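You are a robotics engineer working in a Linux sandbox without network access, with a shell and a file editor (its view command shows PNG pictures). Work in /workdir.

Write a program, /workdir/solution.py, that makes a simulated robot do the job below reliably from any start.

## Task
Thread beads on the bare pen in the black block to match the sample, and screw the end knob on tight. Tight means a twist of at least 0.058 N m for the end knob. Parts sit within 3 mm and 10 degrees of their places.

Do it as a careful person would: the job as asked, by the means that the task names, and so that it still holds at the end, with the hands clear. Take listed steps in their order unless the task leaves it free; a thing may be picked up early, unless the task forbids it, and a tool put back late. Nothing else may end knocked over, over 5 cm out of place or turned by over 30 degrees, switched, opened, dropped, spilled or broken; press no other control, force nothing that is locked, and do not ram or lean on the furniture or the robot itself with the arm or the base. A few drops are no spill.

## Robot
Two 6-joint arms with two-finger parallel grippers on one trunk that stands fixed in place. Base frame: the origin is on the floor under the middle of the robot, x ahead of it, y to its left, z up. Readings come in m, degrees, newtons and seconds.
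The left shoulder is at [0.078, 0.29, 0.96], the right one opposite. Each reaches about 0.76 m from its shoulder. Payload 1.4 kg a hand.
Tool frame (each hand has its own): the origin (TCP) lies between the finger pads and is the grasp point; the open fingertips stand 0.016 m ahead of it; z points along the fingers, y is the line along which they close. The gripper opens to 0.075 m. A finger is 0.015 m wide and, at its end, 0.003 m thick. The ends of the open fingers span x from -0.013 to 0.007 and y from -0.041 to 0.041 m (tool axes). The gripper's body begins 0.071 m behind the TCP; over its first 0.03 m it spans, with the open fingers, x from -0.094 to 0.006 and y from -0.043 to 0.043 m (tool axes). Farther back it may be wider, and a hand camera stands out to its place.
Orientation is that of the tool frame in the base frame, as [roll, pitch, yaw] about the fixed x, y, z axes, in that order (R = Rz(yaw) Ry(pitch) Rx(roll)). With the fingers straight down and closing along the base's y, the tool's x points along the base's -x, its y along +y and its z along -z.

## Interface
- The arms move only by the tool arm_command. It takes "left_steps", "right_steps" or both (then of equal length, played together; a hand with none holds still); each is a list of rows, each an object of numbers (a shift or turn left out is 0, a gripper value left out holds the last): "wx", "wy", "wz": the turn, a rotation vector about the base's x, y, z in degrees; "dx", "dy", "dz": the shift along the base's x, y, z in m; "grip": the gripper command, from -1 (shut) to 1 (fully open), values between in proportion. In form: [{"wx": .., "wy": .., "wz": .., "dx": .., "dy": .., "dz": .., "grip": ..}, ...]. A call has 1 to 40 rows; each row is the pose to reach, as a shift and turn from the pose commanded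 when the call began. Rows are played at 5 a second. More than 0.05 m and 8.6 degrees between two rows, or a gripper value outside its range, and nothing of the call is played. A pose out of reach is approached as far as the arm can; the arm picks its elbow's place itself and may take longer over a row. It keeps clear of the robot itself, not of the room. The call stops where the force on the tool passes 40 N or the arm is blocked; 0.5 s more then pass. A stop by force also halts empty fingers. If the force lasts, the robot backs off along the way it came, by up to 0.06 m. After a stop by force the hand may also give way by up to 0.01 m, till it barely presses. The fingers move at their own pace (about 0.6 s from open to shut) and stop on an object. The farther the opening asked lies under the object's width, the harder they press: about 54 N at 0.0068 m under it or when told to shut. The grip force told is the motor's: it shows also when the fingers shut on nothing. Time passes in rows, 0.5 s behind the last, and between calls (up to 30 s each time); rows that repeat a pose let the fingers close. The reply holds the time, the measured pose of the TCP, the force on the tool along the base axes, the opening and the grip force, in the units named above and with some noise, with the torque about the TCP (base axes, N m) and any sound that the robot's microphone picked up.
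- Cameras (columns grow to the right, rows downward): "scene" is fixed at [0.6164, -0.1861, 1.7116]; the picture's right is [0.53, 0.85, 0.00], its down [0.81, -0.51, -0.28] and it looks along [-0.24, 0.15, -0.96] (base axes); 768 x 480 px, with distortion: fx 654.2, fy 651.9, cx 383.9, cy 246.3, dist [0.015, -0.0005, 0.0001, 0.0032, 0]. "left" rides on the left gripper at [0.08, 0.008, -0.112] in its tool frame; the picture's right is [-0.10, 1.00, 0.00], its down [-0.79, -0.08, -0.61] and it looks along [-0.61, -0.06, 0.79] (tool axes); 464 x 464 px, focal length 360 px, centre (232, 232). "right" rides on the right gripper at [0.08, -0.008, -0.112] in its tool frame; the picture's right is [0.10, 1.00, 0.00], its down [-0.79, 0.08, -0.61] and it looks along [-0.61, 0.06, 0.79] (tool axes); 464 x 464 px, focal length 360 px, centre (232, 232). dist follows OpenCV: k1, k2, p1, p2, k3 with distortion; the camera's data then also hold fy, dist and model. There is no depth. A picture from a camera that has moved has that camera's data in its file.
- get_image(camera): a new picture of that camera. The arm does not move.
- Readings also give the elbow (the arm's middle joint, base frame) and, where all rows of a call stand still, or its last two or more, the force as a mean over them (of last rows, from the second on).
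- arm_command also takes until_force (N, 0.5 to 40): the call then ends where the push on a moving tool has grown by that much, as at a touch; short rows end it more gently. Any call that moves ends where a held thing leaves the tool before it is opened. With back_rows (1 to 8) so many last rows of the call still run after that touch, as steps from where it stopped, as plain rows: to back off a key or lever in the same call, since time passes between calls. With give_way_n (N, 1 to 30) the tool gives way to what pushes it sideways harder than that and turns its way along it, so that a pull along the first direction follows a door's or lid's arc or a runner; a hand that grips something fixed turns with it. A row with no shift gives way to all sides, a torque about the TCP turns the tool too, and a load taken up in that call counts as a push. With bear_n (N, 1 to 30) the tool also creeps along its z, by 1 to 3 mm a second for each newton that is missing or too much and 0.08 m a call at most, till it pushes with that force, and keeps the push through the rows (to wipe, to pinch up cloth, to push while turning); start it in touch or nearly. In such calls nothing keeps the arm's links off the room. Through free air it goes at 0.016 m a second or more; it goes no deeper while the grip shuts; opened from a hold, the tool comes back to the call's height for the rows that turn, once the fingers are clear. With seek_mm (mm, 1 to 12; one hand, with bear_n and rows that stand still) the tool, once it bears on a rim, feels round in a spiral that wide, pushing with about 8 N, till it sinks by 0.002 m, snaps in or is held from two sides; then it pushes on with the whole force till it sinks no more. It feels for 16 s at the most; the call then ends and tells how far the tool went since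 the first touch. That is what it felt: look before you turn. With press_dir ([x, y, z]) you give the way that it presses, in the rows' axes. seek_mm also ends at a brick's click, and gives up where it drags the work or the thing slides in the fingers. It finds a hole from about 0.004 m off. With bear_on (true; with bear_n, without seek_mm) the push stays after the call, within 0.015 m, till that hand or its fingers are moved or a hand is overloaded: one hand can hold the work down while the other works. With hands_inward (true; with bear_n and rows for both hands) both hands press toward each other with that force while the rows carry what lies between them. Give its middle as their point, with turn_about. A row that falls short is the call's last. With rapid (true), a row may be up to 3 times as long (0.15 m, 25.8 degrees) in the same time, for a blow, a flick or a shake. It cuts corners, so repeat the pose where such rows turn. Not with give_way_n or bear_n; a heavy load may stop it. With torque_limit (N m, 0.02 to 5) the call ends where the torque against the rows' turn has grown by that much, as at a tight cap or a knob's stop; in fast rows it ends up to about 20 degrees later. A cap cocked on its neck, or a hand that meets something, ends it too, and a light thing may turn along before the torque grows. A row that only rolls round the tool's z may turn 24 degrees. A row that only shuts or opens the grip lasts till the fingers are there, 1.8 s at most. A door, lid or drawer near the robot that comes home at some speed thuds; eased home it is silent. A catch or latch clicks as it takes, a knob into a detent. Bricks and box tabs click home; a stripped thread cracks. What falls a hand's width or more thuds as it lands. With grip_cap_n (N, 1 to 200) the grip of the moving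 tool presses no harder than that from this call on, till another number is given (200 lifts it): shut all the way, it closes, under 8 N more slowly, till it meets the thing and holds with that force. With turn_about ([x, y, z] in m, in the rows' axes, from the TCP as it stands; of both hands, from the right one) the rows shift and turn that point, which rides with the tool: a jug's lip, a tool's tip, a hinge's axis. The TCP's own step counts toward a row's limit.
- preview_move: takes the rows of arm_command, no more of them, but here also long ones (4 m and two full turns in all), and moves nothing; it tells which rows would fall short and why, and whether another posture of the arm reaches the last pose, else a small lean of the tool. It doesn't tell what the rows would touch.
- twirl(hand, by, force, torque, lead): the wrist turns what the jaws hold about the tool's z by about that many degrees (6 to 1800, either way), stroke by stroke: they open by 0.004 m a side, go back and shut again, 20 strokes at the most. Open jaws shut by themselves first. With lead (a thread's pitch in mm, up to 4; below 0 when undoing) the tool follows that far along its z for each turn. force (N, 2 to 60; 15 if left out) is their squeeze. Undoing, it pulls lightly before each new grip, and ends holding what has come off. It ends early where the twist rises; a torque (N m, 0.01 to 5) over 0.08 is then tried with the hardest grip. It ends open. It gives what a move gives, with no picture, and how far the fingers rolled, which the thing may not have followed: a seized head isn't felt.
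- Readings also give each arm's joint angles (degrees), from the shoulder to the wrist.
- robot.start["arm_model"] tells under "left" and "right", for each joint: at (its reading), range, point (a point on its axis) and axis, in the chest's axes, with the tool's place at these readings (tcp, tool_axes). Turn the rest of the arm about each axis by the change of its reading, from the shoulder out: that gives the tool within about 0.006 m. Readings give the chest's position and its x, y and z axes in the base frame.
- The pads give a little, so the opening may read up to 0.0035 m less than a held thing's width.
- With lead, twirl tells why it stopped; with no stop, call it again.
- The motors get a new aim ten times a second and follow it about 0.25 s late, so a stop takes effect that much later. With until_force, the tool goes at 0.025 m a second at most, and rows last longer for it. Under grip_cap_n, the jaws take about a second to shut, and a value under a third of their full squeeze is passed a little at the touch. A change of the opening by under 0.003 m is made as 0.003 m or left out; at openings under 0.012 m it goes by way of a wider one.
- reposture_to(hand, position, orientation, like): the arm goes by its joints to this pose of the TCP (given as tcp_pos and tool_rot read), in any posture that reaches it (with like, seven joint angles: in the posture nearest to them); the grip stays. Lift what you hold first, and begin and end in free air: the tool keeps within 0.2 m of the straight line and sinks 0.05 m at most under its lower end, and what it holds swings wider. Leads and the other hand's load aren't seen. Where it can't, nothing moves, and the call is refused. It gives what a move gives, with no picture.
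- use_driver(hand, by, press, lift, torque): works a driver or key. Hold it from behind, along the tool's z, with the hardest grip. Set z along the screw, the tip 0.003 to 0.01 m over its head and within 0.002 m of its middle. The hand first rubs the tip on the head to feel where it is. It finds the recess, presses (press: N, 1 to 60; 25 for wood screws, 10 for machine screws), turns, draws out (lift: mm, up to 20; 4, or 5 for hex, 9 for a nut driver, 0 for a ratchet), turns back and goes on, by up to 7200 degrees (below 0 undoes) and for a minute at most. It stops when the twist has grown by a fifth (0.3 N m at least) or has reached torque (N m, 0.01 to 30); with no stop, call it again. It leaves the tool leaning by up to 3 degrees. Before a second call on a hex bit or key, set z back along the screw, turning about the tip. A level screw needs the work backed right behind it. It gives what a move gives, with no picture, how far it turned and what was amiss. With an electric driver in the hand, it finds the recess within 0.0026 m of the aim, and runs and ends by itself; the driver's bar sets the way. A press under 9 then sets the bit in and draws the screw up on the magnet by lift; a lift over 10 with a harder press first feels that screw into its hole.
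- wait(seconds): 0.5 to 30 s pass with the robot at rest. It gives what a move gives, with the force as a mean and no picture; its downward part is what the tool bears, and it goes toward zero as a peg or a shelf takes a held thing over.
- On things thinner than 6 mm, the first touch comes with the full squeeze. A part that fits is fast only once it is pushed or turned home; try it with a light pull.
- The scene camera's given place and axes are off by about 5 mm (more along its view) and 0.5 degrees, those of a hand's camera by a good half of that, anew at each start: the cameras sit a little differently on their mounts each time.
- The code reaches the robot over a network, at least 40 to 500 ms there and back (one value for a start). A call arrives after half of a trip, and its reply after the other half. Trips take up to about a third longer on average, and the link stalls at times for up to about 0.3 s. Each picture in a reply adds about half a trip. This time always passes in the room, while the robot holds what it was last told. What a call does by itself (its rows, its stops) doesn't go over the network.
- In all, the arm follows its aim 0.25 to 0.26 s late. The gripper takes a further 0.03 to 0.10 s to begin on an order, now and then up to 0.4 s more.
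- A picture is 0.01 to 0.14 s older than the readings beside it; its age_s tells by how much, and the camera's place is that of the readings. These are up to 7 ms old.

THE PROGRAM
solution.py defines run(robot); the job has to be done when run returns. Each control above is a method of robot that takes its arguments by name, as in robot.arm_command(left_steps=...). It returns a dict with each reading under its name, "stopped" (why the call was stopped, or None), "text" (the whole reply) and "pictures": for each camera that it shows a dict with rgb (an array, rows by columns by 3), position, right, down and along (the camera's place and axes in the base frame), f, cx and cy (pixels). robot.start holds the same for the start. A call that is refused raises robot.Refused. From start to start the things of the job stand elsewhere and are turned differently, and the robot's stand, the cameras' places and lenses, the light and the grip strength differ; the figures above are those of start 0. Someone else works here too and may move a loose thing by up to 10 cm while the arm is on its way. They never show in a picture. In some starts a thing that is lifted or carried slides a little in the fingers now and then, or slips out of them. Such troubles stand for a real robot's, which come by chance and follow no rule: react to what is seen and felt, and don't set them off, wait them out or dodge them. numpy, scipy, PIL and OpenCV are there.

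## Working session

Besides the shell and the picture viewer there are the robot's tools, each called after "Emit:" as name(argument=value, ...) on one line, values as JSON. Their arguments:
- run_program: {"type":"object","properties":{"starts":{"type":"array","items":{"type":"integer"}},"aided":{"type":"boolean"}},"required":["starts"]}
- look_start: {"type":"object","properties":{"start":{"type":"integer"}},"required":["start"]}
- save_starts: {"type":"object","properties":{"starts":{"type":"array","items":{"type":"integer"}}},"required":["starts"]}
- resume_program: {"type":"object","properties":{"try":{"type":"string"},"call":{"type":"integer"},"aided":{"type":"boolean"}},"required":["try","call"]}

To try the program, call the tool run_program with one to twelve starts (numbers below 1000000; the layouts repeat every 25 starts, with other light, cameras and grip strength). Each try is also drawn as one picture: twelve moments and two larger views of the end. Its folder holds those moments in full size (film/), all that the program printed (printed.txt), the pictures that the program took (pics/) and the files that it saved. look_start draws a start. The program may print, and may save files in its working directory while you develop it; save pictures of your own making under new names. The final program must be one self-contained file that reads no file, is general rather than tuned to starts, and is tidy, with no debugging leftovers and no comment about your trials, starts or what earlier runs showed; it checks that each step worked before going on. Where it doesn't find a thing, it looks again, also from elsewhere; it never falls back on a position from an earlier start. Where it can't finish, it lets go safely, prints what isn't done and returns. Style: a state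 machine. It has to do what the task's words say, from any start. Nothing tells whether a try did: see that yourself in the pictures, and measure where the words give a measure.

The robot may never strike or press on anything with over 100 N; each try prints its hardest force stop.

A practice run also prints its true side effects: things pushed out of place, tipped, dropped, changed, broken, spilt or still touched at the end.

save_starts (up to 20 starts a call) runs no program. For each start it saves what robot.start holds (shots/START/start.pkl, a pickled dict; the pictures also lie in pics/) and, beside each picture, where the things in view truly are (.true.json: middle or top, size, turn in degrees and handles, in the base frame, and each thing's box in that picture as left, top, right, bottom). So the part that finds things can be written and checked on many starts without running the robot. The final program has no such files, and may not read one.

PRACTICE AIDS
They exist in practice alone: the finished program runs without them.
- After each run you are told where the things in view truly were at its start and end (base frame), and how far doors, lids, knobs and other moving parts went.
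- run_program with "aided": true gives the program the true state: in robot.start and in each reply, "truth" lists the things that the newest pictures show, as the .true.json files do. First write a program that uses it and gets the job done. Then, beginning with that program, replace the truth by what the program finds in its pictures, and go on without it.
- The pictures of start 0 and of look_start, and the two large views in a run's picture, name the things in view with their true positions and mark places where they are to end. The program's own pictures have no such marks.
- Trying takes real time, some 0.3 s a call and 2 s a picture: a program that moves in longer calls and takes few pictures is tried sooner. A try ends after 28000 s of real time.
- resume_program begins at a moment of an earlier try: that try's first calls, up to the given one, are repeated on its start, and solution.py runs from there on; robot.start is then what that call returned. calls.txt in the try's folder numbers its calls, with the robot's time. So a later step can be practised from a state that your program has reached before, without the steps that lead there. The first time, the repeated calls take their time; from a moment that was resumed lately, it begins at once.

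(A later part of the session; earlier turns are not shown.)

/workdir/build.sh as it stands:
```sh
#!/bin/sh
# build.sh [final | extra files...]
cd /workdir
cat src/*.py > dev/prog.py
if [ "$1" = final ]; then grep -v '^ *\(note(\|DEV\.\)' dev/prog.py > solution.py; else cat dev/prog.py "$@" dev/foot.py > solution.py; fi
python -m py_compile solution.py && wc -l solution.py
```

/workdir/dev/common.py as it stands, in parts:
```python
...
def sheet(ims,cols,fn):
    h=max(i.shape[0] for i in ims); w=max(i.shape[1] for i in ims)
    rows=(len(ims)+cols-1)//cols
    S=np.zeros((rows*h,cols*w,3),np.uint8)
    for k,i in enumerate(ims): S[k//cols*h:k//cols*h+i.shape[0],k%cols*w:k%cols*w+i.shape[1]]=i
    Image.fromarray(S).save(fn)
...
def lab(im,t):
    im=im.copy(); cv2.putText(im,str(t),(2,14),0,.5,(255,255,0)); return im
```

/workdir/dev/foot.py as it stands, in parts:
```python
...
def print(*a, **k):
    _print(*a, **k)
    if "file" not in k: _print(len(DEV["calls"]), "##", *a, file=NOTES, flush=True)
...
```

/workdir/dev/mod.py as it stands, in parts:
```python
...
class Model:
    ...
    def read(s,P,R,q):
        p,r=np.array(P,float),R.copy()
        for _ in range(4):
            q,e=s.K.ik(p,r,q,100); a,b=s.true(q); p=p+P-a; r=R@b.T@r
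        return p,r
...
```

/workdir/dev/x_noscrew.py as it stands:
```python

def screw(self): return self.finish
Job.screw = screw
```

Emit:
run_program(starts=[709,710,711,712,713,714,715,716,717,718,719,720])

```text
start 709: the program ran to its end; ended at 2103 s after 887 calls; force stops 0; side effects: none; picture: runs/060_start709/film.png
truly, at the start (base frame, m): gold spacer bead middle [0.555, -0.182, 0.744], turned 132.0 degrees; purple round bead middle [0.454, 0.133, 0.747], turned 79.0 degrees; white faceted bead middle [0.39, -0.138, 0.745], turned -135.0 degrees; pink melon bead middle [0.666, 0.044, 0.748], turned 155.0 degrees; teal round bead middle [0.374, 0.138, 0.747], turned 167.0 degrees; gold spacer bead middle [0.497, 0.056, 0.744], turned -125.0 degrees; end knob middle [0.462, 0.075, 0.748], turned -123.0 degrees; bare pen middle [0.561, 0.06, 0.822], turned -90.0 degrees; pin board middle [0.529, 0.19, 0.747], turned -90.0 degrees; pin board middle [0.529, -0.07, 0.747], turned -90.0 degrees; pen block middle [0.561, 0.06, 0.764], turned -90.0 degrees; sample stand middle [0.525, 0.319, 0.823], turned -71.0 degrees; blue faceted bead middle [0.555, -0.07, 0.755], turned -90.0 degrees; yellow round bead middle [0.607, 0.19, 0.757], turned -90.0 degrees
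truly, at the end (base frame, m): gold spacer bead middle [0.563, 0.059, 0.887], turned 155.0 degrees; purple round bead middle [0.562, 0.059, 0.835], turned -4.0 degrees; white faceted bead middle [0.563, 0.059, 0.847], turned -161.0 degrees; pink melon bead middle [0.562, 0.059, 0.86], turned 117.0 degrees; teal round bead middle [0.563, 0.059, 0.876], turned 112.0 degrees; gold spacer bead middle [0.562, 0.059, 0.824], turned -171.0 degrees; end knob middle [0.563, 0.059, 0.898], turned 74.0 degrees
sample: gold, purple, white, pink, teal, gold, knob
the gold is on the rod
the purple is on the rod
the white is on the rod
the pink is on the rod
the teal is on the rod
the gold is on the rod
the knob is on the rod
the knob's twist is 0.037 N m
the knob's twist is 0.057 N m
the knob's twist is 0.060 N m
the knob's twist is 0.081 N m
the knob's twist is 0.084 N m
done: the beads match the sample and the knob is tight

start 710: the program ran to its end; ended at 2250 s after 1003 calls; force stops 0; side effects: none; picture: runs/060_start710/film.png
truly, at the start (base frame, m): gold spacer bead middle [0.734, -0.038, 0.744], turned -95.0 degrees; purple round bead middle [0.38, 0.067, 0.747], turned 104.0 degrees; white faceted bead middle [0.482, 0.04, 0.745], turned -123.0 degrees; pink melon bead middle [0.469, -0.022, 0.748], turned -44.0 degrees; teal round bead middle [0.371, -0.079, 0.747], turned 6.0 degrees; gold spacer bead middle [0.661, 0.0, 0.744], turned -124.0 degrees; end knob middle [0.416, -0.056, 0.748], turned -157.0 degrees; pin board middle [0.529, 0.14, 0.747], turned -90.0 degrees; pin board middle [0.529, -0.12, 0.747], turned -90.0 degrees; bare pen middle [0.561, 0.01, 0.822], turned -90.0 degrees; blue faceted bead middle [0.555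, -0.12, 0.755], turned -90.0 degrees; pen block middle [0.561, 0.01, 0.764], turned -90.0 degrees; yellow round bead middle [0.607, 0.14, 0.757], turned -90.0 degrees; sample stand middle [0.605, 0.252, 0.823], turned -50.0 degrees; sliding lid middle [0.516, 0.412, 0.749], turned 0.0 degrees
truly, at the end (base frame, m): gold spacer bead middle [0.562, 0.009, 0.887], turned -52.0 degrees; purple round bead middle [0.561, 0.009, 0.835], turned 67.0 degrees; white faceted bead middle [0.562, 0.009, 0.847], turned -168.0 degrees; pink melon bead middle [0.562, 0.009, 0.86], turned -85.0 degrees; teal round bead middle [0.562, 0.009, 0.876], turned -24.0 degrees; gold spacer bead middle [0.562, 0.009, 0.824], turned -98.0 degrees; end knob middle [0.562, 0.009, 0.898], turned 61.0 degrees
sample: gold, purple, white, pink, teal, gold, knob
the gold is on the rod
the purple is on the rod
the white is on the rod
the pink is on the rod
the teal is on the rod
the gold is on the rod
the knob is on the rod
the knob's twist is 0.031 N m
the knob's twist is 0.026 N m
the knob's twist is 0.045 N m
the knob's twist is 0.051 N m
the knob's twist is 0.062 N m
the knob's twist is 0.065 N m
the knob's twist is 0.068 N m
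the knob's twist is 0.076 N m
done: the beads match the sample and the knob is tight

start 711: the program ran to its end; ended at 2228 s after 960 calls; force stops 0; side effects: none; picture: runs/060_start711/film.png
truly, at the start (base frame, m): gold spacer bead middle [0.682, -0.056, 0.744], turned 156.0 degrees; purple round bead middle [0.36, -0.141, 0.747], turned -87.0 degrees; white faceted bead middle [0.388, -0.069, 0.745], turned 74.0 degrees; pink melon bead middle [0.677, 0.057, 0.748], turned -72.0 degrees; teal round bead middle [0.49, -0.252, 0.747], turned 58.0 degrees; gold spacer bead middle [0.469, -0.056, 0.744], turned 72.0 degrees; end knob middle [0.44, 0.055, 0.748], turned 84.0 degrees; pin board middle [0.529, -0.12, 0.747], turned -90.0 degrees; blue faceted bead middle [0.555, -0.12, 0.755], turned -90.0 degrees; sliding lid middle [0.516, 0.412, 0.749], turned 0.0 degrees; bare pen middle [0.561, 0.01, 0.822], turned -90.0 degrees; pen block middle [0.561, 0.01, 0.764], turned -90.0 degrees; wooden bead case middle [0.576, 0.63, 0.761], turned -90.0 degrees
truly, at the end (base frame, m): gold spacer bead middle [0.562, 0.009, 0.887], turned 156.0 degrees; purple round bead middle [0.562, 0.009, 0.835], turned -63.0 degrees; white faceted bead middle [0.562, 0.009, 0.847], turned 88.0 degrees; pink melon bead middle [0.562, 0.009, 0.86], turned -126.0 degrees; teal round bead middle [0.562, 0.009, 0.876], turned 97.0 degrees; gold spacer bead middle [0.562, 0.009, 0.824], turned 95.0 degrees; end knob middle [0.562, 0.009, 0.898], turned -30.0 degrees
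sample: gold, purple, white, pink, teal, gold, knob
the gold is on the rod
the purple is on the rod
the white is on the rod
the pink is on the rod
the teal is on the rod
the gold is on the rod
the knob is on the rod
the knob's twist is -0.009 N m
the knob's twist is 0.009 N m
the knob's twist is 0.012 N m
the knob's twist is 0.044 N m
the knob's twist is 0.048 N m
the knob's twist is 0.055 N m
the knob's twist is 0.059 N m
the knob's twist is 0.071 N m
the knob's twist is 0.081 N m
done: the beads match the sample and the knob is tight

start 712: the program ran to its end; ended at 2367 s after 920 calls; force stops 0; side effects: none; picture: runs/060_start712/film.png
truly, at the start (base frame, m): gold spacer bead middle [0.221, -0.375, 0.744], turned -118.0 degrees; purple round bead middle [0.299, -0.249, 0.747], turned -26.0 degrees; white faceted bead middle [0.357, -0.409, 0.755], turned -130.0 degrees; pink melon bead middle [0.497, -0.348, 0.748], turned 24.0 degrees; teal round bead middle [0.352, -0.289, 0.747], turned 77.0 degrees; gold spacer bead middle [0.536, -0.061, 0.744], turned -76.0 degrees; end knob middle [0.355, -0.19, 0.748], turned 61.0 degrees; blue faceted bead middle [0.343, -0.371, 0.755], turned -135.0 degrees; pin board middle [0.324, -0.353, 0.747], turned -135.0 degrees; bare pen middle [0.439, -0.284, 0.822], turned -135.0 degrees; pen block middle [0.439, -0.284, 0.764], turned -135.0 degrees; pin board middle [0.508, -0.169, 0.747], turned -135.0 degrees; yellow round bead middle [0.564, -0.224, 0.757], turned -135.0 degrees
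truly, at the end (base frame, m): gold spacer bead middle [0.441, -0.285, 0.887], turned -49.0 degrees; purple round bead middle [0.441, -0.285, 0.835], turned -34.0 degrees; white faceted bead middle [0.441, -0.285, 0.847], turned -51.0 degrees; pink melon bead middle [0.441, -0.285, 0.86], turned 89.0 degrees; teal round bead middle [0.441, -0.285, 0.876], turned 147.0 degrees; gold spacer bead middle [0.441, -0.285, 0.824], turned -48.0 degrees; end knob middle [0.441, -0.285, 0.898], turned -17.0 degrees
sample: gold, purple, white, pink, teal, gold, knob
the gold is on the rod
the purple is on the rod
the white is on the rod
the pink is on the rod
pick: the teal is no longer where it was
the teal is on the rod
the gold is on the rod
the knob is on the rod
the knob's twist is 0.040 N m
the knob's twist is 0.035 N m
the knob's twist is 0.043 N m
the knob's twist is 0.067 N m
the knob's twist is 0.069 N m
the knob's twist is 0.074 N m
done: the beads match the sample and the knob is tight

start 713: the program ran to its end; ended at 1962 s after 840 calls; force stops 0; side effects: none; picture: runs/060_start713/film.png
truly, at the start (base frame, m): gold spacer bead middle [0.578, -0.008, 0.744], turned -93.0 degrees; purple round bead middle [0.381, -0.073, 0.747], turned 55.0 degrees; white faceted bead middle [0.43, -0.034, 0.745], turned 94.0 degrees; pink melon bead middle [0.623, -0.112, 0.748], turned 12.0 degrees; teal round bead middle [0.389, 0.025, 0.747], turned 72.0 degrees; gold spacer bead middle [0.461, 0.037, 0.744], turned 102.0 degrees; end knob middle [0.326, -0.06, 0.748], turned -46.0 degrees; pin board middle [0.479, -0.17, 0.747], turned -90.0 degrees; blue faceted bead middle [0.505, -0.17, 0.755], turned -90.0 degrees; bare pen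 middle [0.511, -0.04, 0.822], turned -90.0 degrees; pin board middle [0.479, 0.09, 0.747], turned -90.0 degrees; pen block middle [0.511, -0.04, 0.764], turned -90.0 degrees; yellow round bead middle [0.557, 0.09, 0.757], turned -90.0 degrees; sliding lid middle [0.466, 0.362, 0.749], turned 0.0 degrees; sample stand middle [0.64, 0.119, 0.823], turned -73.0 degrees
truly, at the end (base frame, m): gold spacer bead middle [0.513, -0.04, 0.887], turned -82.0 degrees; purple round bead middle [0.513, -0.039, 0.835], turned 39.0 degrees; white faceted bead middle [0.513, -0.039, 0.847], turned 69.0 degrees; pink melon bead middle [0.513, -0.04, 0.86], turned 40.0 degrees; teal round bead middle [0.513, -0.04, 0.876], turned 41.0 degrees; gold spacer bead middle [0.513, -0.04, 0.824], turned 114.0 degrees; end knob middle [0.513, -0.039, 0.898], turned -168.0 degrees
sample: gold, purple, white, pink, teal, gold, knob
the gold is on the rod
the purple is on the rod
the white is on the rod
the pink is on the rod
the teal is on the rod
the gold is on the rod
the knob is on the rod
the knob's twist is 0.047 N m
the knob's twist is 0.036 N m
the knob's twist is 0.061 N m
the knob's twist is 0.067 N m
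the knob's twist is 0.084 N m
done: the beads match the sample and the knob is tight

start 714: the program ran to its end; ended at 1984 s after 906 calls; force stops 0; side effects: none; picture: runs/060_start714/film.png
truly, at the start (base frame, m): gold spacer bead middle [0.416, 0.077, 0.744], turned -61.0 degrees; purple round bead middle [0.332, 0.029, 0.747], turned -67.0 degrees; white faceted bead middle [0.616, 0.015, 0.745], turned 6.0 degrees; pink melon bead middle [0.342, -0.056, 0.748], turned -136.0 degrees; teal round bead middle [0.376, 0.057, 0.747], turned -34.0 degrees; gold spacer bead middle [0.3, -0.09, 0.744], turned 33.0 degrees; end knob middle [0.463, -0.068, 0.748], turned -118.0 degrees; pin board middle [0.429, 0.14, 0.747], turned -90.0 degrees; bare pen middle [0.461, 0.01, 0.822], turned -90.0 degrees; pin board middle [0.429, -0.12, 0.747], turned -90.0 degrees; blue faceted bead middle [0.455, -0.12, 0.755], turned -90.0 degrees; yellow round bead middle [0.507, 0.14, 0.757], turned -90.0 degrees; pen block middle [0.461, 0.01, 0.764], turned -90.0 degrees; sliding lid middle [0.416, 0.412, 0.749], turned 0.0 degrees; sample stand middle [0.599, 0.208, 0.823], turned -66.0 degrees
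truly, at the end (base frame, m): gold spacer bead middle [0.463, 0.01, 0.887], turned -102.0 degrees; purple round bead middle [0.463, 0.01, 0.835], turned -90.0 degrees; white faceted bead middle [0.463, 0.01, 0.847], turned -39.0 degrees; pink melon bead middle [0.463, 0.01, 0.86], turned -155.0 degrees; teal round bead middle [0.463, 0.01, 0.876], turned -67.0 degrees; gold spacer bead middle [0.463, 0.01, 0.824], turned 27.0 degrees; end knob middle [0.463, 0.01, 0.898], turned 104.0 degrees
sample: gold, purple, white, pink, teal, gold, knob
the gold is on the rod
the purple is on the rod
the white is on the rod
the pink is on the rod
the teal is on the rod
the gold is on the rod
the knob is on the rod
the knob's twist is 0.014 N m
the knob's twist is 0.017 N m
the knob's twist is 0.034 N m
the knob's twist is 0.061 N m
the knob's twist is 0.063 N m
the knob's twist is 0.085 N m
the knob's twist is 0.079 N m
done: the beads match the sample and the knob is tight

start 715: the program ran to its end; ended at 1984 s after 812 calls; force stops 0; side effects: none; picture: runs/060_start715/film.png
truly, at the start (base frame, m): gold spacer bead middle [0.222, -0.398, 0.744], turned 16.0 degrees; purple round bead middle [0.55, -0.292, 0.747], turned -154.0 degrees; white faceted bead middle [0.307, -0.207, 0.745], turned 103.0 degrees; pink melon bead middle [0.371, -0.24, 0.748], turned -25.0 degrees; teal round bead middle [0.386, -0.329, 0.747], turned -18.0 degrees; gold spacer bead middle [0.474, -0.376, 0.744], turned 161.0 degrees; end knob middle [0.513, -0.044, 0.748], turned 65.0 degrees; blue faceted bead middle [0.343, -0.371, 0.755], turned -135.0 degrees; pin board middle [0.324, -0.353, 0.747], turned -135.0 degrees; bare pen middle [0.439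, -0.284, 0.822], turned -135.0 degrees; pen block middle [0.439, -0.284, 0.764], turned -135.0 degrees; pin board middle [0.508, -0.169, 0.747], turned -135.0 degrees; yellow round bead middle [0.564, -0.224, 0.757], turned -135.0 degrees
truly, at the end (base frame, m): gold spacer bead middle [0.44, -0.284, 0.887], turned 109.0 degrees; purple round bead middle [0.44, -0.284, 0.835], turned -110.0 degrees; white faceted bead middle [0.44, -0.284, 0.847], turned 114.0 degrees; pink melon bead middle [0.44, -0.284, 0.86], turned 25.0 degrees; teal round bead middle [0.44, -0.284, 0.876], turned 39.0 degrees; gold spacer bead middle [0.44, -0.284, 0.824], turned -144.0 degrees; end knob middle [0.44, -0.284, 0.898], turned -13.0 degrees
sample: gold, purple, white, pink, teal, gold, knob
the gold is on the rod
the purple is on the rod
the white is on the rod
the pink is on the rod
the teal is on the rod
the gold is on the rod
the knob is on the rod
the knob's twist is 0.048 N m
the knob's twist is 0.048 N m
the knob's twist is 0.064 N m
the knob's twist is 0.070 N m
the knob's twist is 0.084 N m
done: the beads match the sample and the knob is tight

start 716: the program ran to its end; ended at 2230 s after 841 calls; force stops 0; side effects: none; picture: runs/060_start716/film.png
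truly, at the start (base frame, m): gold spacer bead middle [0.341, -0.453, 0.744], turned 149.0 degrees; purple round bead middle [0.388, -0.083, 0.747], turned 160.0 degrees; white faceted bead middle [0.262, -0.203, 0.745], turned 21.0 degrees; pink melon bead middle [0.53, -0.315, 0.748], turned 20.0 degrees; teal round bead middle [0.474, -0.371, 0.747], turned 17.0 degrees; gold spacer bead middle [0.56, -0.061, 0.744], turned -46.0 degrees; end knob middle [0.378, -0.177, 0.748], turned -179.0 degrees; bare pen middle [0.439, -0.284, 0.822], turned -135.0 degrees; pin board middle [0.325, -0.353, 0.747], turned -135.0 degrees; blue faceted bead middle [0.343, -0.371, 0.755], turned -135.0 degrees; pen block middle [0.439, -0.284, 0.764], turned -135.0 degrees; pin board middle [0.508, -0.169, 0.747], turned -135.0 degrees; yellow round bead middle [0.564, -0.224, 0.757], turned -135.0 degrees
truly, at the end (base frame, m): gold spacer bead middle [0.442, -0.281, 0.887], turned -121.0 degrees; purple round bead middle [0.442, -0.281, 0.835], turned -176.0 degrees; white faceted bead middle [0.443, -0.281, 0.847], turned 5.0 degrees; pink melon bead middle [0.443, -0.281, 0.86], turned 66.0 degrees; teal round bead middle [0.443, -0.281, 0.876], turned 49.0 degrees; gold spacer bead middle [0.442, -0.281, 0.824], turned -12.0 degrees; end knob middle [0.442, -0.281, 0.898], turned 105.0 degrees
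sample: gold, purple, white, pink, teal, gold, knob
the gold is on the rod
the purple is on the rod
the white is on the rod
the pink is on the rod
the teal is on the rod
the gold is on the rod
the knob is on the rod
the knob's twist is -0.001 N m
the knob's twist is 0.012 N m
the knob's twist is 0.028 N m
the knob's twist is 0.043 N m
the knob's twist is 0.036 N m
the knob's twist is 0.077 N m
the knob's twist is 0.074 N m
the knob's twist is 0.077 N m
done: the beads match the sample and the knob is tight

start 717: the program ran to its end; ended at 2264 s after 997 calls; force stops 0; side effects: none; picture: runs/060_start717/film.png
truly, at the start (base frame, m): gold spacer bead middle [0.494, 0.131, 0.744], turned -143.0 degrees; purple round bead middle [0.62, 0.134, 0.747], turned -54.0 degrees; white faceted bead middle [0.448, 0.077, 0.745], turned -22.0 degrees; pink melon bead middle [0.469, 0.273, 0.748], turned 37.0 degrees; teal round bead middle [0.522, -0.098, 0.747], turned 75.0 degrees; end knob middle [0.491, -0.191, 0.748], turned -168.0 degrees; sliding lid middle [0.516, 0.462, 0.749], turned 0.0 degrees; pin board middle [0.547, -0.06, 0.747], turned -93.0 degrees; bare pen middle [0.561, 0.06, 0.822], turned -90.0 degrees; blue faceted bead middle [0.573, -0.061, 0.755], turned -93.0 degrees; pen block middle [0.561, 0.06, 0.764], turned -90.0 degrees
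truly, at the end (base frame, m): gold spacer bead middle [0.562, 0.06, 0.824], turned 144.0 degrees; purple round bead middle [0.563, 0.06, 0.835], turned -61.0 degrees; white faceted bead middle [0.563, 0.06, 0.847], turned -62.0 degrees; pink melon bead middle [0.563, 0.06, 0.86], turned -36.0 degrees; teal round bead middle [0.563, 0.06, 0.876], turned 28.0 degrees; gold spacer bead middle [0.563, 0.06, 0.887], turned 23.0 degrees; end knob middle [0.563, 0.06, 0.898], turned 137.0 degrees
sample: gold, purple, white, pink, teal, gold, knob
the gold is on the rod
the purple is on the rod
the white is on the rod
the pink is on the rod
the teal is on the rod
pick: the fingers do not get to the part
the gold is on the rod
the knob is on the rod
the knob's twist is 0.007 N m
the knob's twist is 0.010 N m
the knob's twist is 0.044 N m
the knob's twist is 0.050 N m
the knob's twist is 0.058 N m
the knob's twist is 0.071 N m
the knob's twist is 0.079 N m
the knob's twist is 0.098 N m
done: the beads match the sample and the knob is tight

start 718: the program ran to its end; ended at 2092 s after 972 calls; force stops 0; side effects: none; picture: runs/060_start718/film.png
truly, at the start (base frame, m): gold spacer bead middle [0.251, 0.059, 0.744], turned -167.0 degrees; purple round bead middle [0.313, 0.276, 0.747], turned 62.0 degrees; white faceted bead middle [0.325, -0.019, 0.745], turned 130.0 degrees; pink melon bead middle [0.379, 0.215, 0.748], turned -34.0 degrees; teal round bead middle [0.329, 0.024, 0.747], turned 31.0 degrees; gold spacer bead middle [0.358, -0.073, 0.744], turned -4.0 degrees; end knob middle [0.264, -0.043, 0.748], turned 151.0 degrees; pin board middle [0.429, 0.14, 0.747], turned -90.0 degrees; pin board middle [0.429, -0.12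, 0.747], turned -90.0 degrees; bare pen middle [0.461, 0.01, 0.822], turned -90.0 degrees; blue faceted bead middle [0.455, -0.12, 0.755], turned -90.0 degrees; pen block middle [0.461, 0.01, 0.764], turned -90.0 degrees; sample stand middle [0.47, 0.264, 0.823], turned -56.0 degrees; yellow round bead middle [0.507, 0.14, 0.757], turned -90.0 degrees; sliding lid middle [0.416, 0.412, 0.749], turned 0.0 degrees
truly, at the end (base frame, m): gold spacer bead middle [0.462, 0.009, 0.824], turned 174.0 degrees; purple round bead middle [0.462, 0.009, 0.835], turned 48.0 degrees; white faceted bead middle [0.462, 0.009, 0.847], turned 132.0 degrees; pink melon bead middle [0.462, 0.009, 0.86], turned -43.0 degrees; teal round bead middle [0.462, 0.009, 0.876], turned 28.0 degrees; gold spacer bead middle [0.462, 0.009, 0.887], turned -3.0 degrees; end knob middle [0.462, 0.009, 0.898], turned 61.0 degrees
sample: gold, purple, white, pink, teal, gold, knob
the gold is on the rod
the purple is on the rod
the white is on the rod
the pink is on the rod
the teal is on the rod
the gold is on the rod
the knob is on the rod
the knob's twist is 0.027 N m
the knob's twist is 0.036 N m
the knob's twist is 0.051 N m
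the knob's twist is 0.052 N m
the knob's twist is 0.060 N m
the knob's twist is 0.076 N m
the knob's twist is 0.049 N m
the knob's twist is 0.050 N m
the knob's twist is 0.097 N m
done: the beads match the sample and the knob is tight

start 719: the program ran to its end; ended at 1989 s after 827 calls; force stops 0; side effects: none; picture: runs/060_start719/film.png
truly, at the start (base frame, m): gold spacer bead middle [0.531, 0.067, 0.744], turned -38.0 degrees; purple round bead middle [0.594, 0.107, 0.747], turned 108.0 degrees; white faceted bead middle [0.314, 0.0, 0.745], turned -133.0 degrees; pink melon bead middle [0.524, 0.111, 0.748], turned -144.0 degrees; teal round bead middle [0.388, -0.012, 0.747], turned -55.0 degrees; gold spacer bead middle [0.414, -0.12, 0.744], turned 148.0 degrees; end knob middle [0.356, 0.289, 0.748], turned 157.0 degrees; bare pen middle [0.411, 0.06, 0.822], turned -90.0 degrees; pin board middle [0.379, 0.19, 0.747], turned -90.0 degrees; pin board middle [0.379, -0.07, 0.747], turned -90.0 degrees; blue faceted bead middle [0.405, -0.07, 0.755], turned -90.0 degrees; pen block middle [0.411, 0.06, 0.764], turned -90.0 degrees; yellow round bead middle [0.457, 0.19, 0.757], turned -90.0 degrees; sample stand middle [0.482, 0.299, 0.823], turned -101.0 degrees; sliding lid middle [0.366, 0.462, 0.749], turned 0.0 degrees
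truly, at the end (base frame, m): gold spacer bead middle [0.413, 0.059, 0.824], turned -15.0 degrees; purple round bead middle [0.413, 0.059, 0.835], turned 67.0 degrees; white faceted bead middle [0.413, 0.059, 0.847], turned -122.0 degrees; pink melon bead middle [0.412, 0.059, 0.86], turned 177.0 degrees; teal round bead middle [0.412, 0.059, 0.876], turned -49.0 degrees; gold spacer bead middle [0.412, 0.059, 0.887], turned 132.0 degrees; end knob middle [0.413, 0.059, 0.898], turned 13.0 degrees
sample: gold, purple, white, pink, teal, gold, knob
the gold is on the rod
the purple is on the rod
the white is on the rod
the pink is on the rod
the teal is on the rod
the gold is on the rod
the knob is on the rod
the knob's twist is 0.018 N m
the knob's twist is 0.037 N m
the knob's twist is 0.055 N m
the knob's twist is 0.071 N m
the knob's twist is 0.071 N m
the knob's twist is 0.085 N m
done: the beads match the sample and the knob is tight

start 720: the program ran to its end; ended at 2315 s after 959 calls; force stops 0; side effects: none; picture: runs/060_start720/film.png
truly, at the start (base frame, m): gold spacer bead middle [0.431, -0.081, 0.754], turned -118.0 degrees; purple round bead middle [0.281, 0.049, 0.747], turned 118.0 degrees; white faceted bead middle [0.404, -0.017, 0.745], turned 146.0 degrees; pink melon bead middle [0.285, -0.046, 0.748], turned -10.0 degrees; teal round bead middle [0.327, -0.165, 0.747], turned 99.0 degrees; gold spacer bead middle [0.389, 0.052, 0.744], turned 127.0 degrees; end knob middle [0.534, 0.085, 0.748], turned 165.0 degrees; bare pen middle [0.461, 0.06, 0.822], turned -90.0 degrees; pen block middle [0.461, 0.06, 0.764], turned -90.0 degrees; pin board middle [0.508, -0.117, 0.747], turned -107.0 degrees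; pin board middle [0.429, 0.19, 0.747], turned -90.0 degrees; blue faceted bead middle [0.532, -0.124, 0.755], turned -107.0 degrees; sample stand middle [0.431, 0.29, 0.823], turned -59.0 degrees; yellow round bead middle [0.507, 0.19, 0.757], turned -90.0 degrees
truly, at the end (base frame, m): gold spacer bead middle [0.463, 0.059, 0.824], turned -131.0 degrees; purple round bead middle [0.463, 0.059, 0.835], turned 126.0 degrees; white faceted bead middle [0.463, 0.059, 0.847], turned 130.0 degrees; pink melon bead middle [0.463, 0.059, 0.86], turned -14.0 degrees; teal round bead middle [0.463, 0.059, 0.876], turned 96.0 degrees; gold spacer bead middle [0.463, 0.059, 0.887], turned 101.0 degrees; end knob middle [0.463, 0.06, 0.898], turned 56.0 degrees
sample: gold, purple, white, pink, teal, gold, knob
the gold is on the rod
the purple is on the rod
the white is on the rod
the pink is on the rod
the teal is on the rod
the gold is on the rod
align: the top bead is not in its place
align: the top bead is not in its place
align: the part does not line up with the rod
the knob is on the rod
the knob's twist is 0.028 N m
the knob's twist is 0.052 N m
the knob's twist is 0.055 N m
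the knob's twist is 0.063 N m
the knob's twist is 0.073 N m
the knob's twist is 0.078 N m
done: the beads match the sample and the knob is tight
```

```bash
cd /workdir && ./build.sh dev/x_noscrew.py
```

```text
1739 solution.py
```

Emit:
run_program(starts=[720,603,722,701,602], aided=true)

```text
start 720: the program ran to its end; ended at 820 s after 304 calls; force stops 0; side effects: none; picture: runs/061_start720/film.png
truly, at the start (base frame, m): gold spacer bead middle [0.431, -0.081, 0.754], turned -118.0 degrees; purple round bead middle [0.281, 0.049, 0.747], turned 118.0 degrees; white faceted bead middle [0.404, -0.017, 0.745], turned 146.0 degrees; pink melon bead middle [0.285, -0.046, 0.748], turned -10.0 degrees; teal round bead middle [0.327, -0.165, 0.747], turned 99.0 degrees; gold spacer bead middle [0.389, 0.052, 0.744], turned 127.0 degrees; end knob middle [0.534, 0.085, 0.748], turned 165.0 degrees; bare pen middle [0.461, 0.06, 0.822], turned -90.0 degrees; pen block middle [0.461, 0.06, 0.764], turned -90.0 degrees; pin board middle [0.508, -0.117, 0.747], turned -107.0 degrees; pin board middle [0.429, 0.19, 0.747], turned -90.0 degrees; blue faceted bead middle [0.532, -0.124, 0.755], turned -107.0 degrees; sample stand middle [0.431, 0.29, 0.823], turned -59.0 degrees; yellow round bead middle [0.507, 0.19, 0.757], turned -90.0 degrees
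truly, at the end (base frame, m): gold spacer bead middle [0.46, 0.059, 0.824], turned -123.0 degrees; purple round bead middle [0.461, 0.059, 0.835], turned 133.0 degrees; white faceted bead middle [0.461, 0.06, 0.847], turned 139.0 degrees; pink melon bead middle [0.461, 0.059, 0.86], turned -4.0 degrees; teal round bead middle [0.461, 0.059, 0.876], turned 108.0 degrees; gold spacer bead middle [0.461, 0.059, 0.887], turned 113.0 degrees; end knob middle [0.461, 0.059, 0.901], turned 128.0 degrees
sample: gold, purple, white, pink, teal, gold, knob
the gold is on the rod
the purple is on the rod
the white is on the rod
the pink is on the rod
the teal is on the rod
the gold is on the rod
the knob is on the rod
not done: tightening the knob, the check against the sample
calls 304 views 90 real 334 cpu 26 rss 298 (-1, -1) (-1, -1)

start 603: the program ran to its end; ended at 1071 s after 467 calls; force stops 0; side effects: none; picture: runs/061_start603/film.png
truly, at the start (base frame, m): gold spacer bead middle [0.586, -0.136, 0.744], turned -146.0 degrees; purple round bead middle [0.538, 0.203, 0.747], turned 83.0 degrees; white faceted bead middle [0.439, -0.036, 0.745], turned 118.0 degrees; pink melon bead middle [0.443, 0.07, 0.748], turned 35.0 degrees; teal round bead middle [0.41, 0.029, 0.747], turned 28.0 degrees; gold spacer bead middle [0.489, -0.034, 0.744], turned 12.0 degrees; end knob middle [0.525, 0.027, 0.748], turned -166.0 degrees; pin board middle [0.416, 0.19, 0.747], turned -45.0 degrees; bare pen middle [0.531, 0.121, 0.822], turned -45.0 degrees; yellow round bead middle [0.472, 0.245, 0.757], turned -45.0 degrees; pen block middle [0.531, 0.121, 0.764], turned -45.0 degrees; sample stand middle [0.475, 0.35, 0.823], turned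 -49.0 degrees; sliding lid middle [0.215, 0.373, 0.749], turned 45.0 degrees; pin board middle [0.6, 0.006, 0.747], turned -45.0 degrees; blue faceted bead middle [0.619, 0.025, 0.755], turned -45.0 degrees
truly, at the end (base frame, m): gold spacer bead middle [0.531, 0.12, 0.887], turned -114.0 degrees; purple round bead middle [0.531, 0.12, 0.835], turned -36.0 degrees; white faceted bead middle [0.531, 0.12, 0.847], turned 99.0 degrees; pink melon bead middle [0.531, 0.12, 0.86], turned 4.0 degrees; teal round bead middle [0.531, 0.12, 0.876], turned 4.0 degrees; gold spacer bead middle [0.531, 0.121, 0.824], turned -5.0 degrees; end knob middle [0.532, 0.12, 0.901], turned 153.0 degrees
sample: gold, purple, white, pink, teal, gold, knob
the gold is on the rod
pick: the purple is no longer where it was
the purple is on the rod
the white is on the rod
the pink is on the rod
the teal is on the rod
align: the part does not line up with the rod
the gold is on the rod
the knob is on the rod
not done: tightening the knob, the check against the sample
calls 467 views 132 real 474 cpu 30 rss 298 (-1, -1) (-1, -1)

start 722: the program ran to its end; ended at 1149 s after 397 calls; force stops 0; side effects: none; picture: runs/061_start722/film.png
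truly, at the start (base frame, m): gold spacer bead middle [0.324, -0.051, 0.744], turned -6.0 degrees; purple round bead middle [0.335, -0.206, 0.747], turned 160.0 degrees; white faceted bead middle [0.63, -0.024, 0.745], turned -167.0 degrees; pink melon bead middle [0.448, 0.083, 0.748], turned 177.0 degrees; teal round bead middle [0.613, -0.201, 0.747], turned 67.0 degrees; gold spacer bead middle [0.323, -0.001, 0.744], turned -48.0 degrees; end knob middle [0.272, -0.188, 0.748], turned -120.0 degrees; bare pen middle [0.461, 0.01, 0.822], turned -90.0 degrees; pin board middle [0.429, 0.14, 0.747], turned -90.0 degrees; pen block middle [0.461, 0.01, 0.764], turned -90.0 degrees; pin board middle [0.429, -0.12, 0.747], turned -90.0 degrees; blue faceted bead middle [0.455, -0.12, 0.755], turned -90.0 degrees; yellow round bead middle [0.507, 0.14, 0.757], turned -90.0 degrees; sample stand middle [0.531, 0.244, 0.823], turned -85.0 degrees; sliding lid middle [0.416, 0.412, 0.749], turned 0.0 degrees
truly, at the end (base frame, m): gold spacer bead middle [0.459, 0.01, 0.887], turned 7.0 degrees; purple round bead middle [0.46, 0.01, 0.835], turned 175.0 degrees; white faceted bead middle [0.46, 0.01, 0.847], turned -134.0 degrees; pink melon bead middle [0.46, 0.01, 0.86], turned 159.0 degrees; teal round bead middle [0.46, 0.01, 0.876], turned 115.0 degrees; gold spacer bead middle [0.46, 0.01, 0.824], turned -40.0 degrees; end knob middle [0.46, 0.01, 0.901], turned -101.0 degrees
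sample: gold, purple, white, pink, teal, gold, knob
the gold is on the rod
the purple is on the rod
the white is on the rod
pick: the pink is no longer where it was
the pink is on the rod
the teal is on the rod
the gold is on the rod
the knob is on the rod
not done: tightening the knob, the check against the sample
calls 397 views 109 real 453 cpu 30 rss 297 (-1, -1) (-1, -1)

start 701: the program ran to its end; ended at 781 s after 313 calls; force stops 0; side effects: none; picture: runs/061_start701/film.png
truly, at the start (base frame, m): gold spacer bead middle [0.355, 0.029, 0.744], turned 132.0 degrees; purple round bead middle [0.339, -0.129, 0.747], turned -64.0 degrees; white faceted bead middle [0.38, -0.061, 0.745], turned 146.0 degrees; pink melon bead middle [0.601, -0.033, 0.748], turned -105.0 degrees; teal round bead middle [0.446, 0.017, 0.747], turned -159.0 degrees; gold spacer bead middle [0.409, -0.229, 0.744], turned 81.0 degrees; end knob middle [0.678, -0.039, 0.748], turned -51.0 degrees; pin board middle [0.479, -0.17, 0.747], turned -90.0 degrees; blue faceted bead middle [0.505, -0.17, 0.755], turned -90.0 degrees; bare pen middle [0.511, -0.04, 0.822], turned -90.0 degrees; pin board middle [0.479, 0.09, 0.747], turned -90.0 degrees; pen block middle [0.511, -0.04, 0.764], turned -90.0 degrees; yellow round bead middle [0.557, 0.09, 0.757], turned -90.0 degrees; sliding lid middle [0.466, 0.362, 0.749], turned 0.0 degrees
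truly, at the end (base frame, m): gold spacer bead middle [0.51, -0.039, 0.824], turned 117.0 degrees; purple round bead middle [0.51, -0.038, 0.835], turned -64.0 degrees; white faceted bead middle [0.51, -0.038, 0.847], turned 139.0 degrees; pink melon bead middle [0.51, -0.038, 0.86], turned -80.0 degrees; teal round bead middle [0.51, -0.038, 0.876], turned -178.0 degrees; gold spacer bead middle [0.51, -0.038, 0.887], turned 130.0 degrees; end knob middle [0.511, -0.038, 0.901], turned -25.0 degrees
sample: gold, purple, white, pink, teal, gold, knob
the gold is on the rod
the purple is on the rod
the white is on the rod
the pink is on the rod
the teal is on the rod
the gold is on the rod
the knob is on the rod
not done: tightening the knob, the check against the sample
calls 313 views 92 real 323 cpu 24 rss 296 (-1, -1) (-1, -1)

start 602: the program ran to its end; ended at 843 s after 312 calls; force stops 0; side effects: none; picture: runs/061_start602/film.png
truly, at the start (base frame, m): gold spacer bead middle [0.271, -0.001, 0.744], turned 160.0 degrees; purple round bead middle [0.276, 0.064, 0.747], turned 37.0 degrees; white faceted bead middle [0.346, -0.12, 0.745], turned 10.0 degrees; pink melon bead middle [0.291, -0.22, 0.748], turned 38.0 degrees; teal round bead middle [0.376, -0.075, 0.747], turned -141.0 degrees; gold spacer bead middle [0.603, -0.096, 0.744], turned -130.0 degrees; end knob middle [0.434, 0.038, 0.748], turned -144.0 degrees; pin board middle [0.429, -0.17, 0.747], turned -90.0 degrees; bare pen middle [0.461, -0.04, 0.822], turned -90.0 degrees; blue faceted bead middle [0.455, -0.17, 0.755], turned -90.0 degrees; pin board middle [0.429, 0.09, 0.747], turned -90.0 degrees; pen block middle [0.461, -0.04, 0.764],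 turned -90.0 degrees; yellow round bead middle [0.507, 0.09, 0.757], turned -90.0 degrees; sample stand middle [0.566, 0.192, 0.823], turned -55.0 degrees; sliding lid middle [0.416, 0.362, 0.749], turned 0.0 degrees
truly, at the end (base frame, m): gold spacer bead middle [0.461, -0.042, 0.887], turned 150.0 degrees; purple round bead middle [0.461, -0.041, 0.835], turned 31.0 degrees; white faceted bead middle [0.461, -0.041, 0.847], turned 6.0 degrees; pink melon bead middle [0.461, -0.041, 0.86], turned 43.0 degrees; teal round bead middle [0.461, -0.041, 0.876], turned -124.0 degrees; gold spacer bead middle [0.461, -0.04, 0.824], turned -98.0 degrees; end knob middle [0.461, -0.042, 0.901], turned -139.0 degrees
sample: gold, purple, white, pink, teal, gold, knob
the gold is on the rod
the purple is on the rod
the white is on the rod
the pink is on the rod
the teal is on the rod
the gold is on the rod
the knob is on the rod
not done: tightening the knob, the check against the sample
calls 312 views 86 real 346 cpu 26 rss 296 (-1, -1) (-1, -1)
```

```bash
cd /workdir && ./build.sh final >/dev/null; cd dev && cat > w83.py <<'EOF'
import sys,glob,cv2,numpy as np
from common import sheet,lab
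run=sys.argv[1]; a,b=int(sys.argv[2]),int(sys.argv[3])
fs=sorted(glob.glob(f'/workdir/runs/{run}/pics/*.png'),key=lambda f:int(f.split('/')[-1].split('_')[0]))
print(len(fs),[f.split('/')[-1][:-4] for f in fs[-60:]])
ims=[lab(cv2.resize(cv2.imread(f)[...,::-1][90:330,112:352].copy(),(200,200),interpolation=cv2.INTER_AREA),f.split('/')[-1][:-4]) for f in fs[a:b or None]]
sheet(ims,7,'a.png')
EOF
python w83.py 060_start720 -49 0
```

```text
136 ['287_right', '291_left', '296_left', '303_right', '306_left', '307_right', '313_left', '314_right', '319_right', '324_left', '328_left', '337_right', '340_left', '341_right', '344_left', '352_right', '354_left', '355_right', '358_left', '367_right', '369_left', '370_right', '375_left', '376_right', '379_left', '380_right', '384_left', '385_right', '391_left', '392_right', '394_left', '395_right', '397_left', '398_right', '401_left', '414_left', '416_left', '418_left', '420_left', '422_left', '425_right', '427_right', '430_right', '432_right', '434_right', '438_left', '443_left', '452_right', '454_left', '455_right', '463_left', '464_right', '472_left', '473_right', '477_left', '478_right', '481_left', '489_left', '1016_left', '1018_left']
```

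View /workdir/dev/a.png

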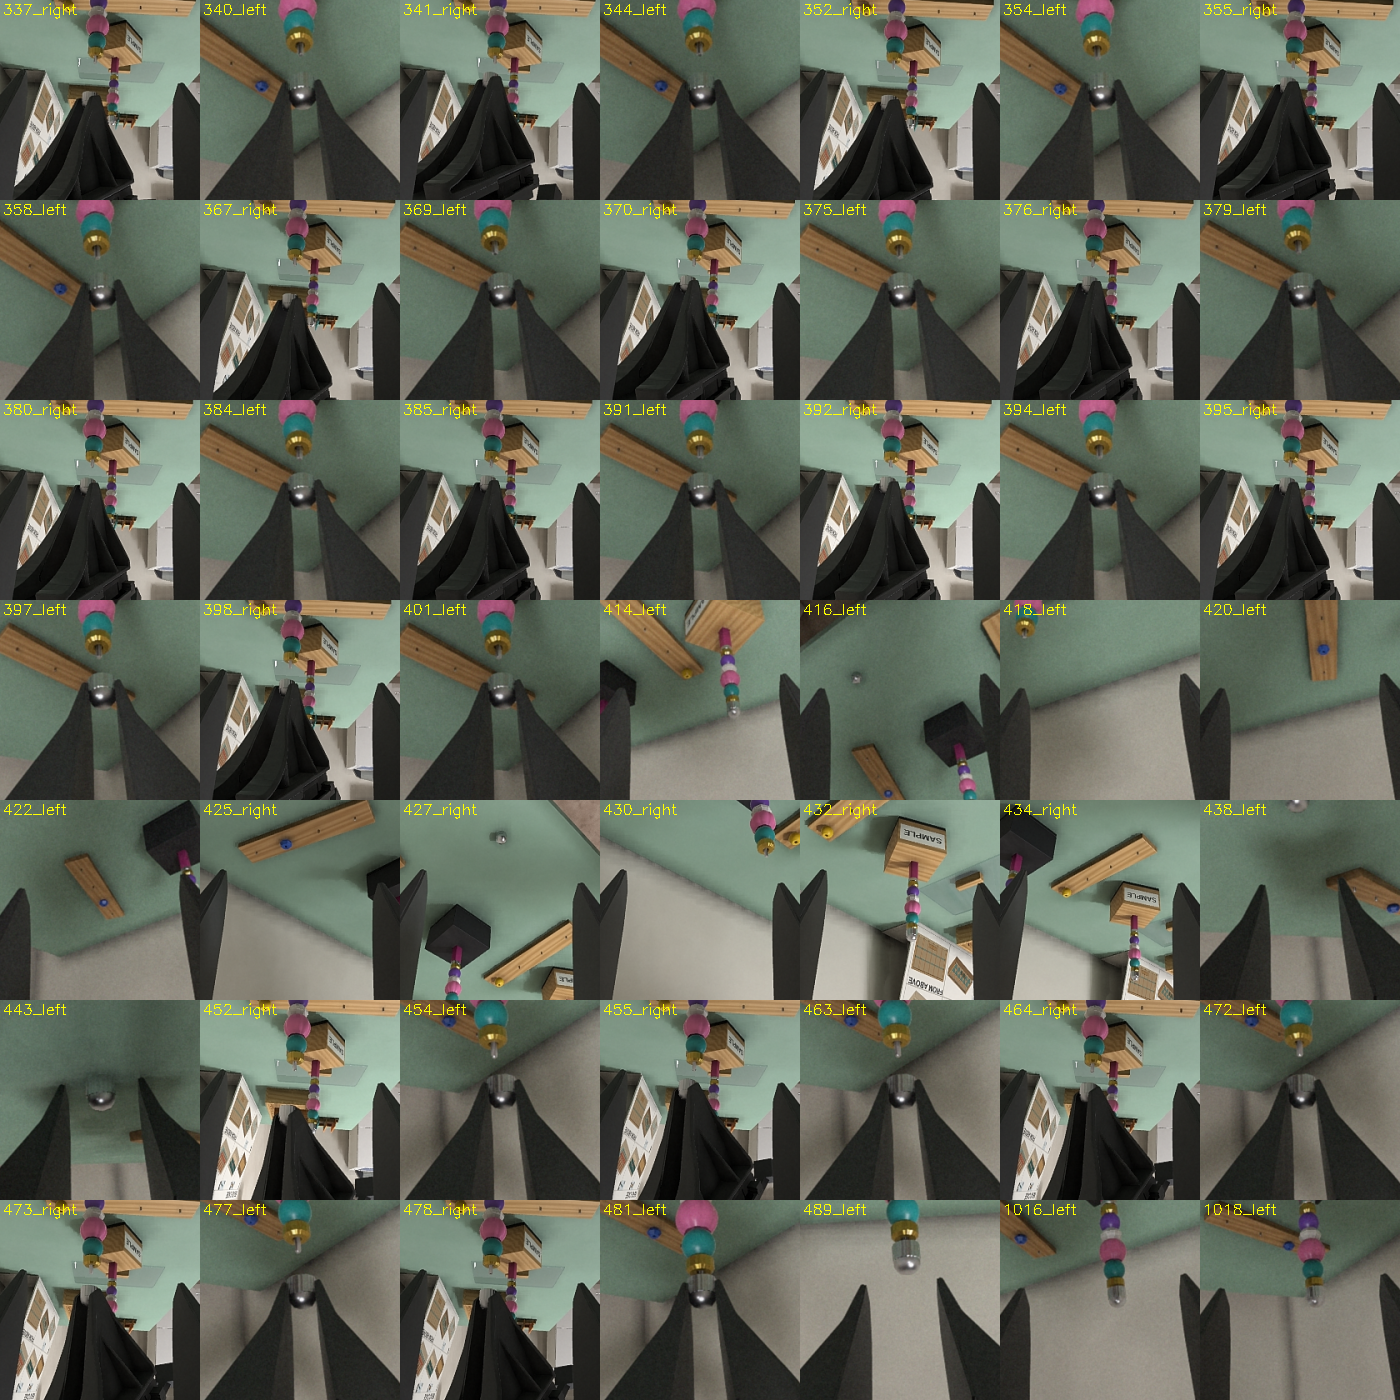

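```bash
cd /workdir/dev && grep -n "def seated" -A 8 ../src/g_job.py | cut -c1-200; cat > w84.py <<'EOF'
import glob,re,numpy as np
rows=[]
for f in sorted(glob.glob('/workdir/runs/04[5-9]*/notes.txt')+glob.glob('/workdir/runs/0[56]*/notes.txt')):
    L=open(f).read().split('\n')
    for i,l in enumerate(L):
        if ' seated ' in l:
            nxt=L[i+1]
            if ' rod ' in nxt and 'is on' not in nxt or 'top bead' in nxt:
                v=[float(x) for x in re.findall(r'-?\d+\.\d*',l.split('[')[1])]
                rows.append((v[2],v[3],l.split()[3],f[14:26],l.split()[2],'top bead' in nxt))
z=np.array([r[0] for r in rows]); m=np.array([r[1] for r in rows])
print(len(rows),'z',np.percentile(z,[0,1,5,50,95,99,100]),'match',np.percentile(m,[0,1,5,50]))
print('z>5',(abs(z)>5).sum(),'match<.3',(m<.3).sum())
from collections import Counter
print(Counter((r[3],r[2]) for r in rows if abs(r[0])>5).most_common(12))
print([r for r in rows if r[5]][:6]); print([r[:5] for r in rows if r[1]<.3][:8])
print('match where z>5',np.percentile(m[abs(z)>5],[0,25,50]))
EOF
python w84.py | cut -c1-900
```

```text
241:    def seated(self, view, number, lift=0.0):
242-        """How far from its nominal place a view shows a threaded bead, or None if it is not there."""
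243-        kind, rest = self.order[number], self.rest(number) + lift * UP
244-        place = view.on_plane(trace(view, kind, rest, view.pixels(8 * MM, rest)).pixel, rest)
245-        note("  seated", view.id, kind.name, (place - rest) * 1e3, "%.2f" % match([view], kind, place))
246-        return place - rest if match([view], kind, place) > 0.3 and abs(place - rest)[2] < 5 * MM else None
247-
248-    def inspect(self):
249-        """See whether the part that left the fingers got onto the pen."""
2250 z [-4.8 -3.1 -2.4 -0.5  2.   4.2  7.6] match [0.   0.   0.53 0.86]
z>5 13 match<.3 47
[(('045_start239', 'gold'), 2), (('051_start442', 'purple'), 2), (('045_start211', 'gold'), 1), (('048_start310', 'gold'), 1), (('048_start335', 'gold'), 1), (('050_start401', 'gold'), 1), (('050_start410', 'gold'), 1), (('051_start436', 'gold'), 1), (('052_start467', 'gold'), 1), (('052_start517', 'gold'), 1), (('061_start701', 'gold'), 1)]
[]
[(-1.0, 0.25, 'gold', '045_start201', '41'), (-0.1, 0.0, 'gold', '045_start235', '41'), (-0.6, 0.0, 'gold', '045_start235', '43'), (-0.1, 0.0, 'gold', '045_start260', '39'), (0.1, 0.0, 'gold', '045_start260', '41'), (-0.2, 0.0, 'gold', '045_start260', '43'), (-0.4, 0.04, 'gold', '048_start317', '39'), (-0.4, 0.23, 'gold', '048_start317', '41')]
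match where z>5 [0.   0.8  0.84]
```

```bash
cd /workdir && ./build.sh final && cmp solution.py dev/solution_final_candidate2.py
```

```text
1681 solution.py
```

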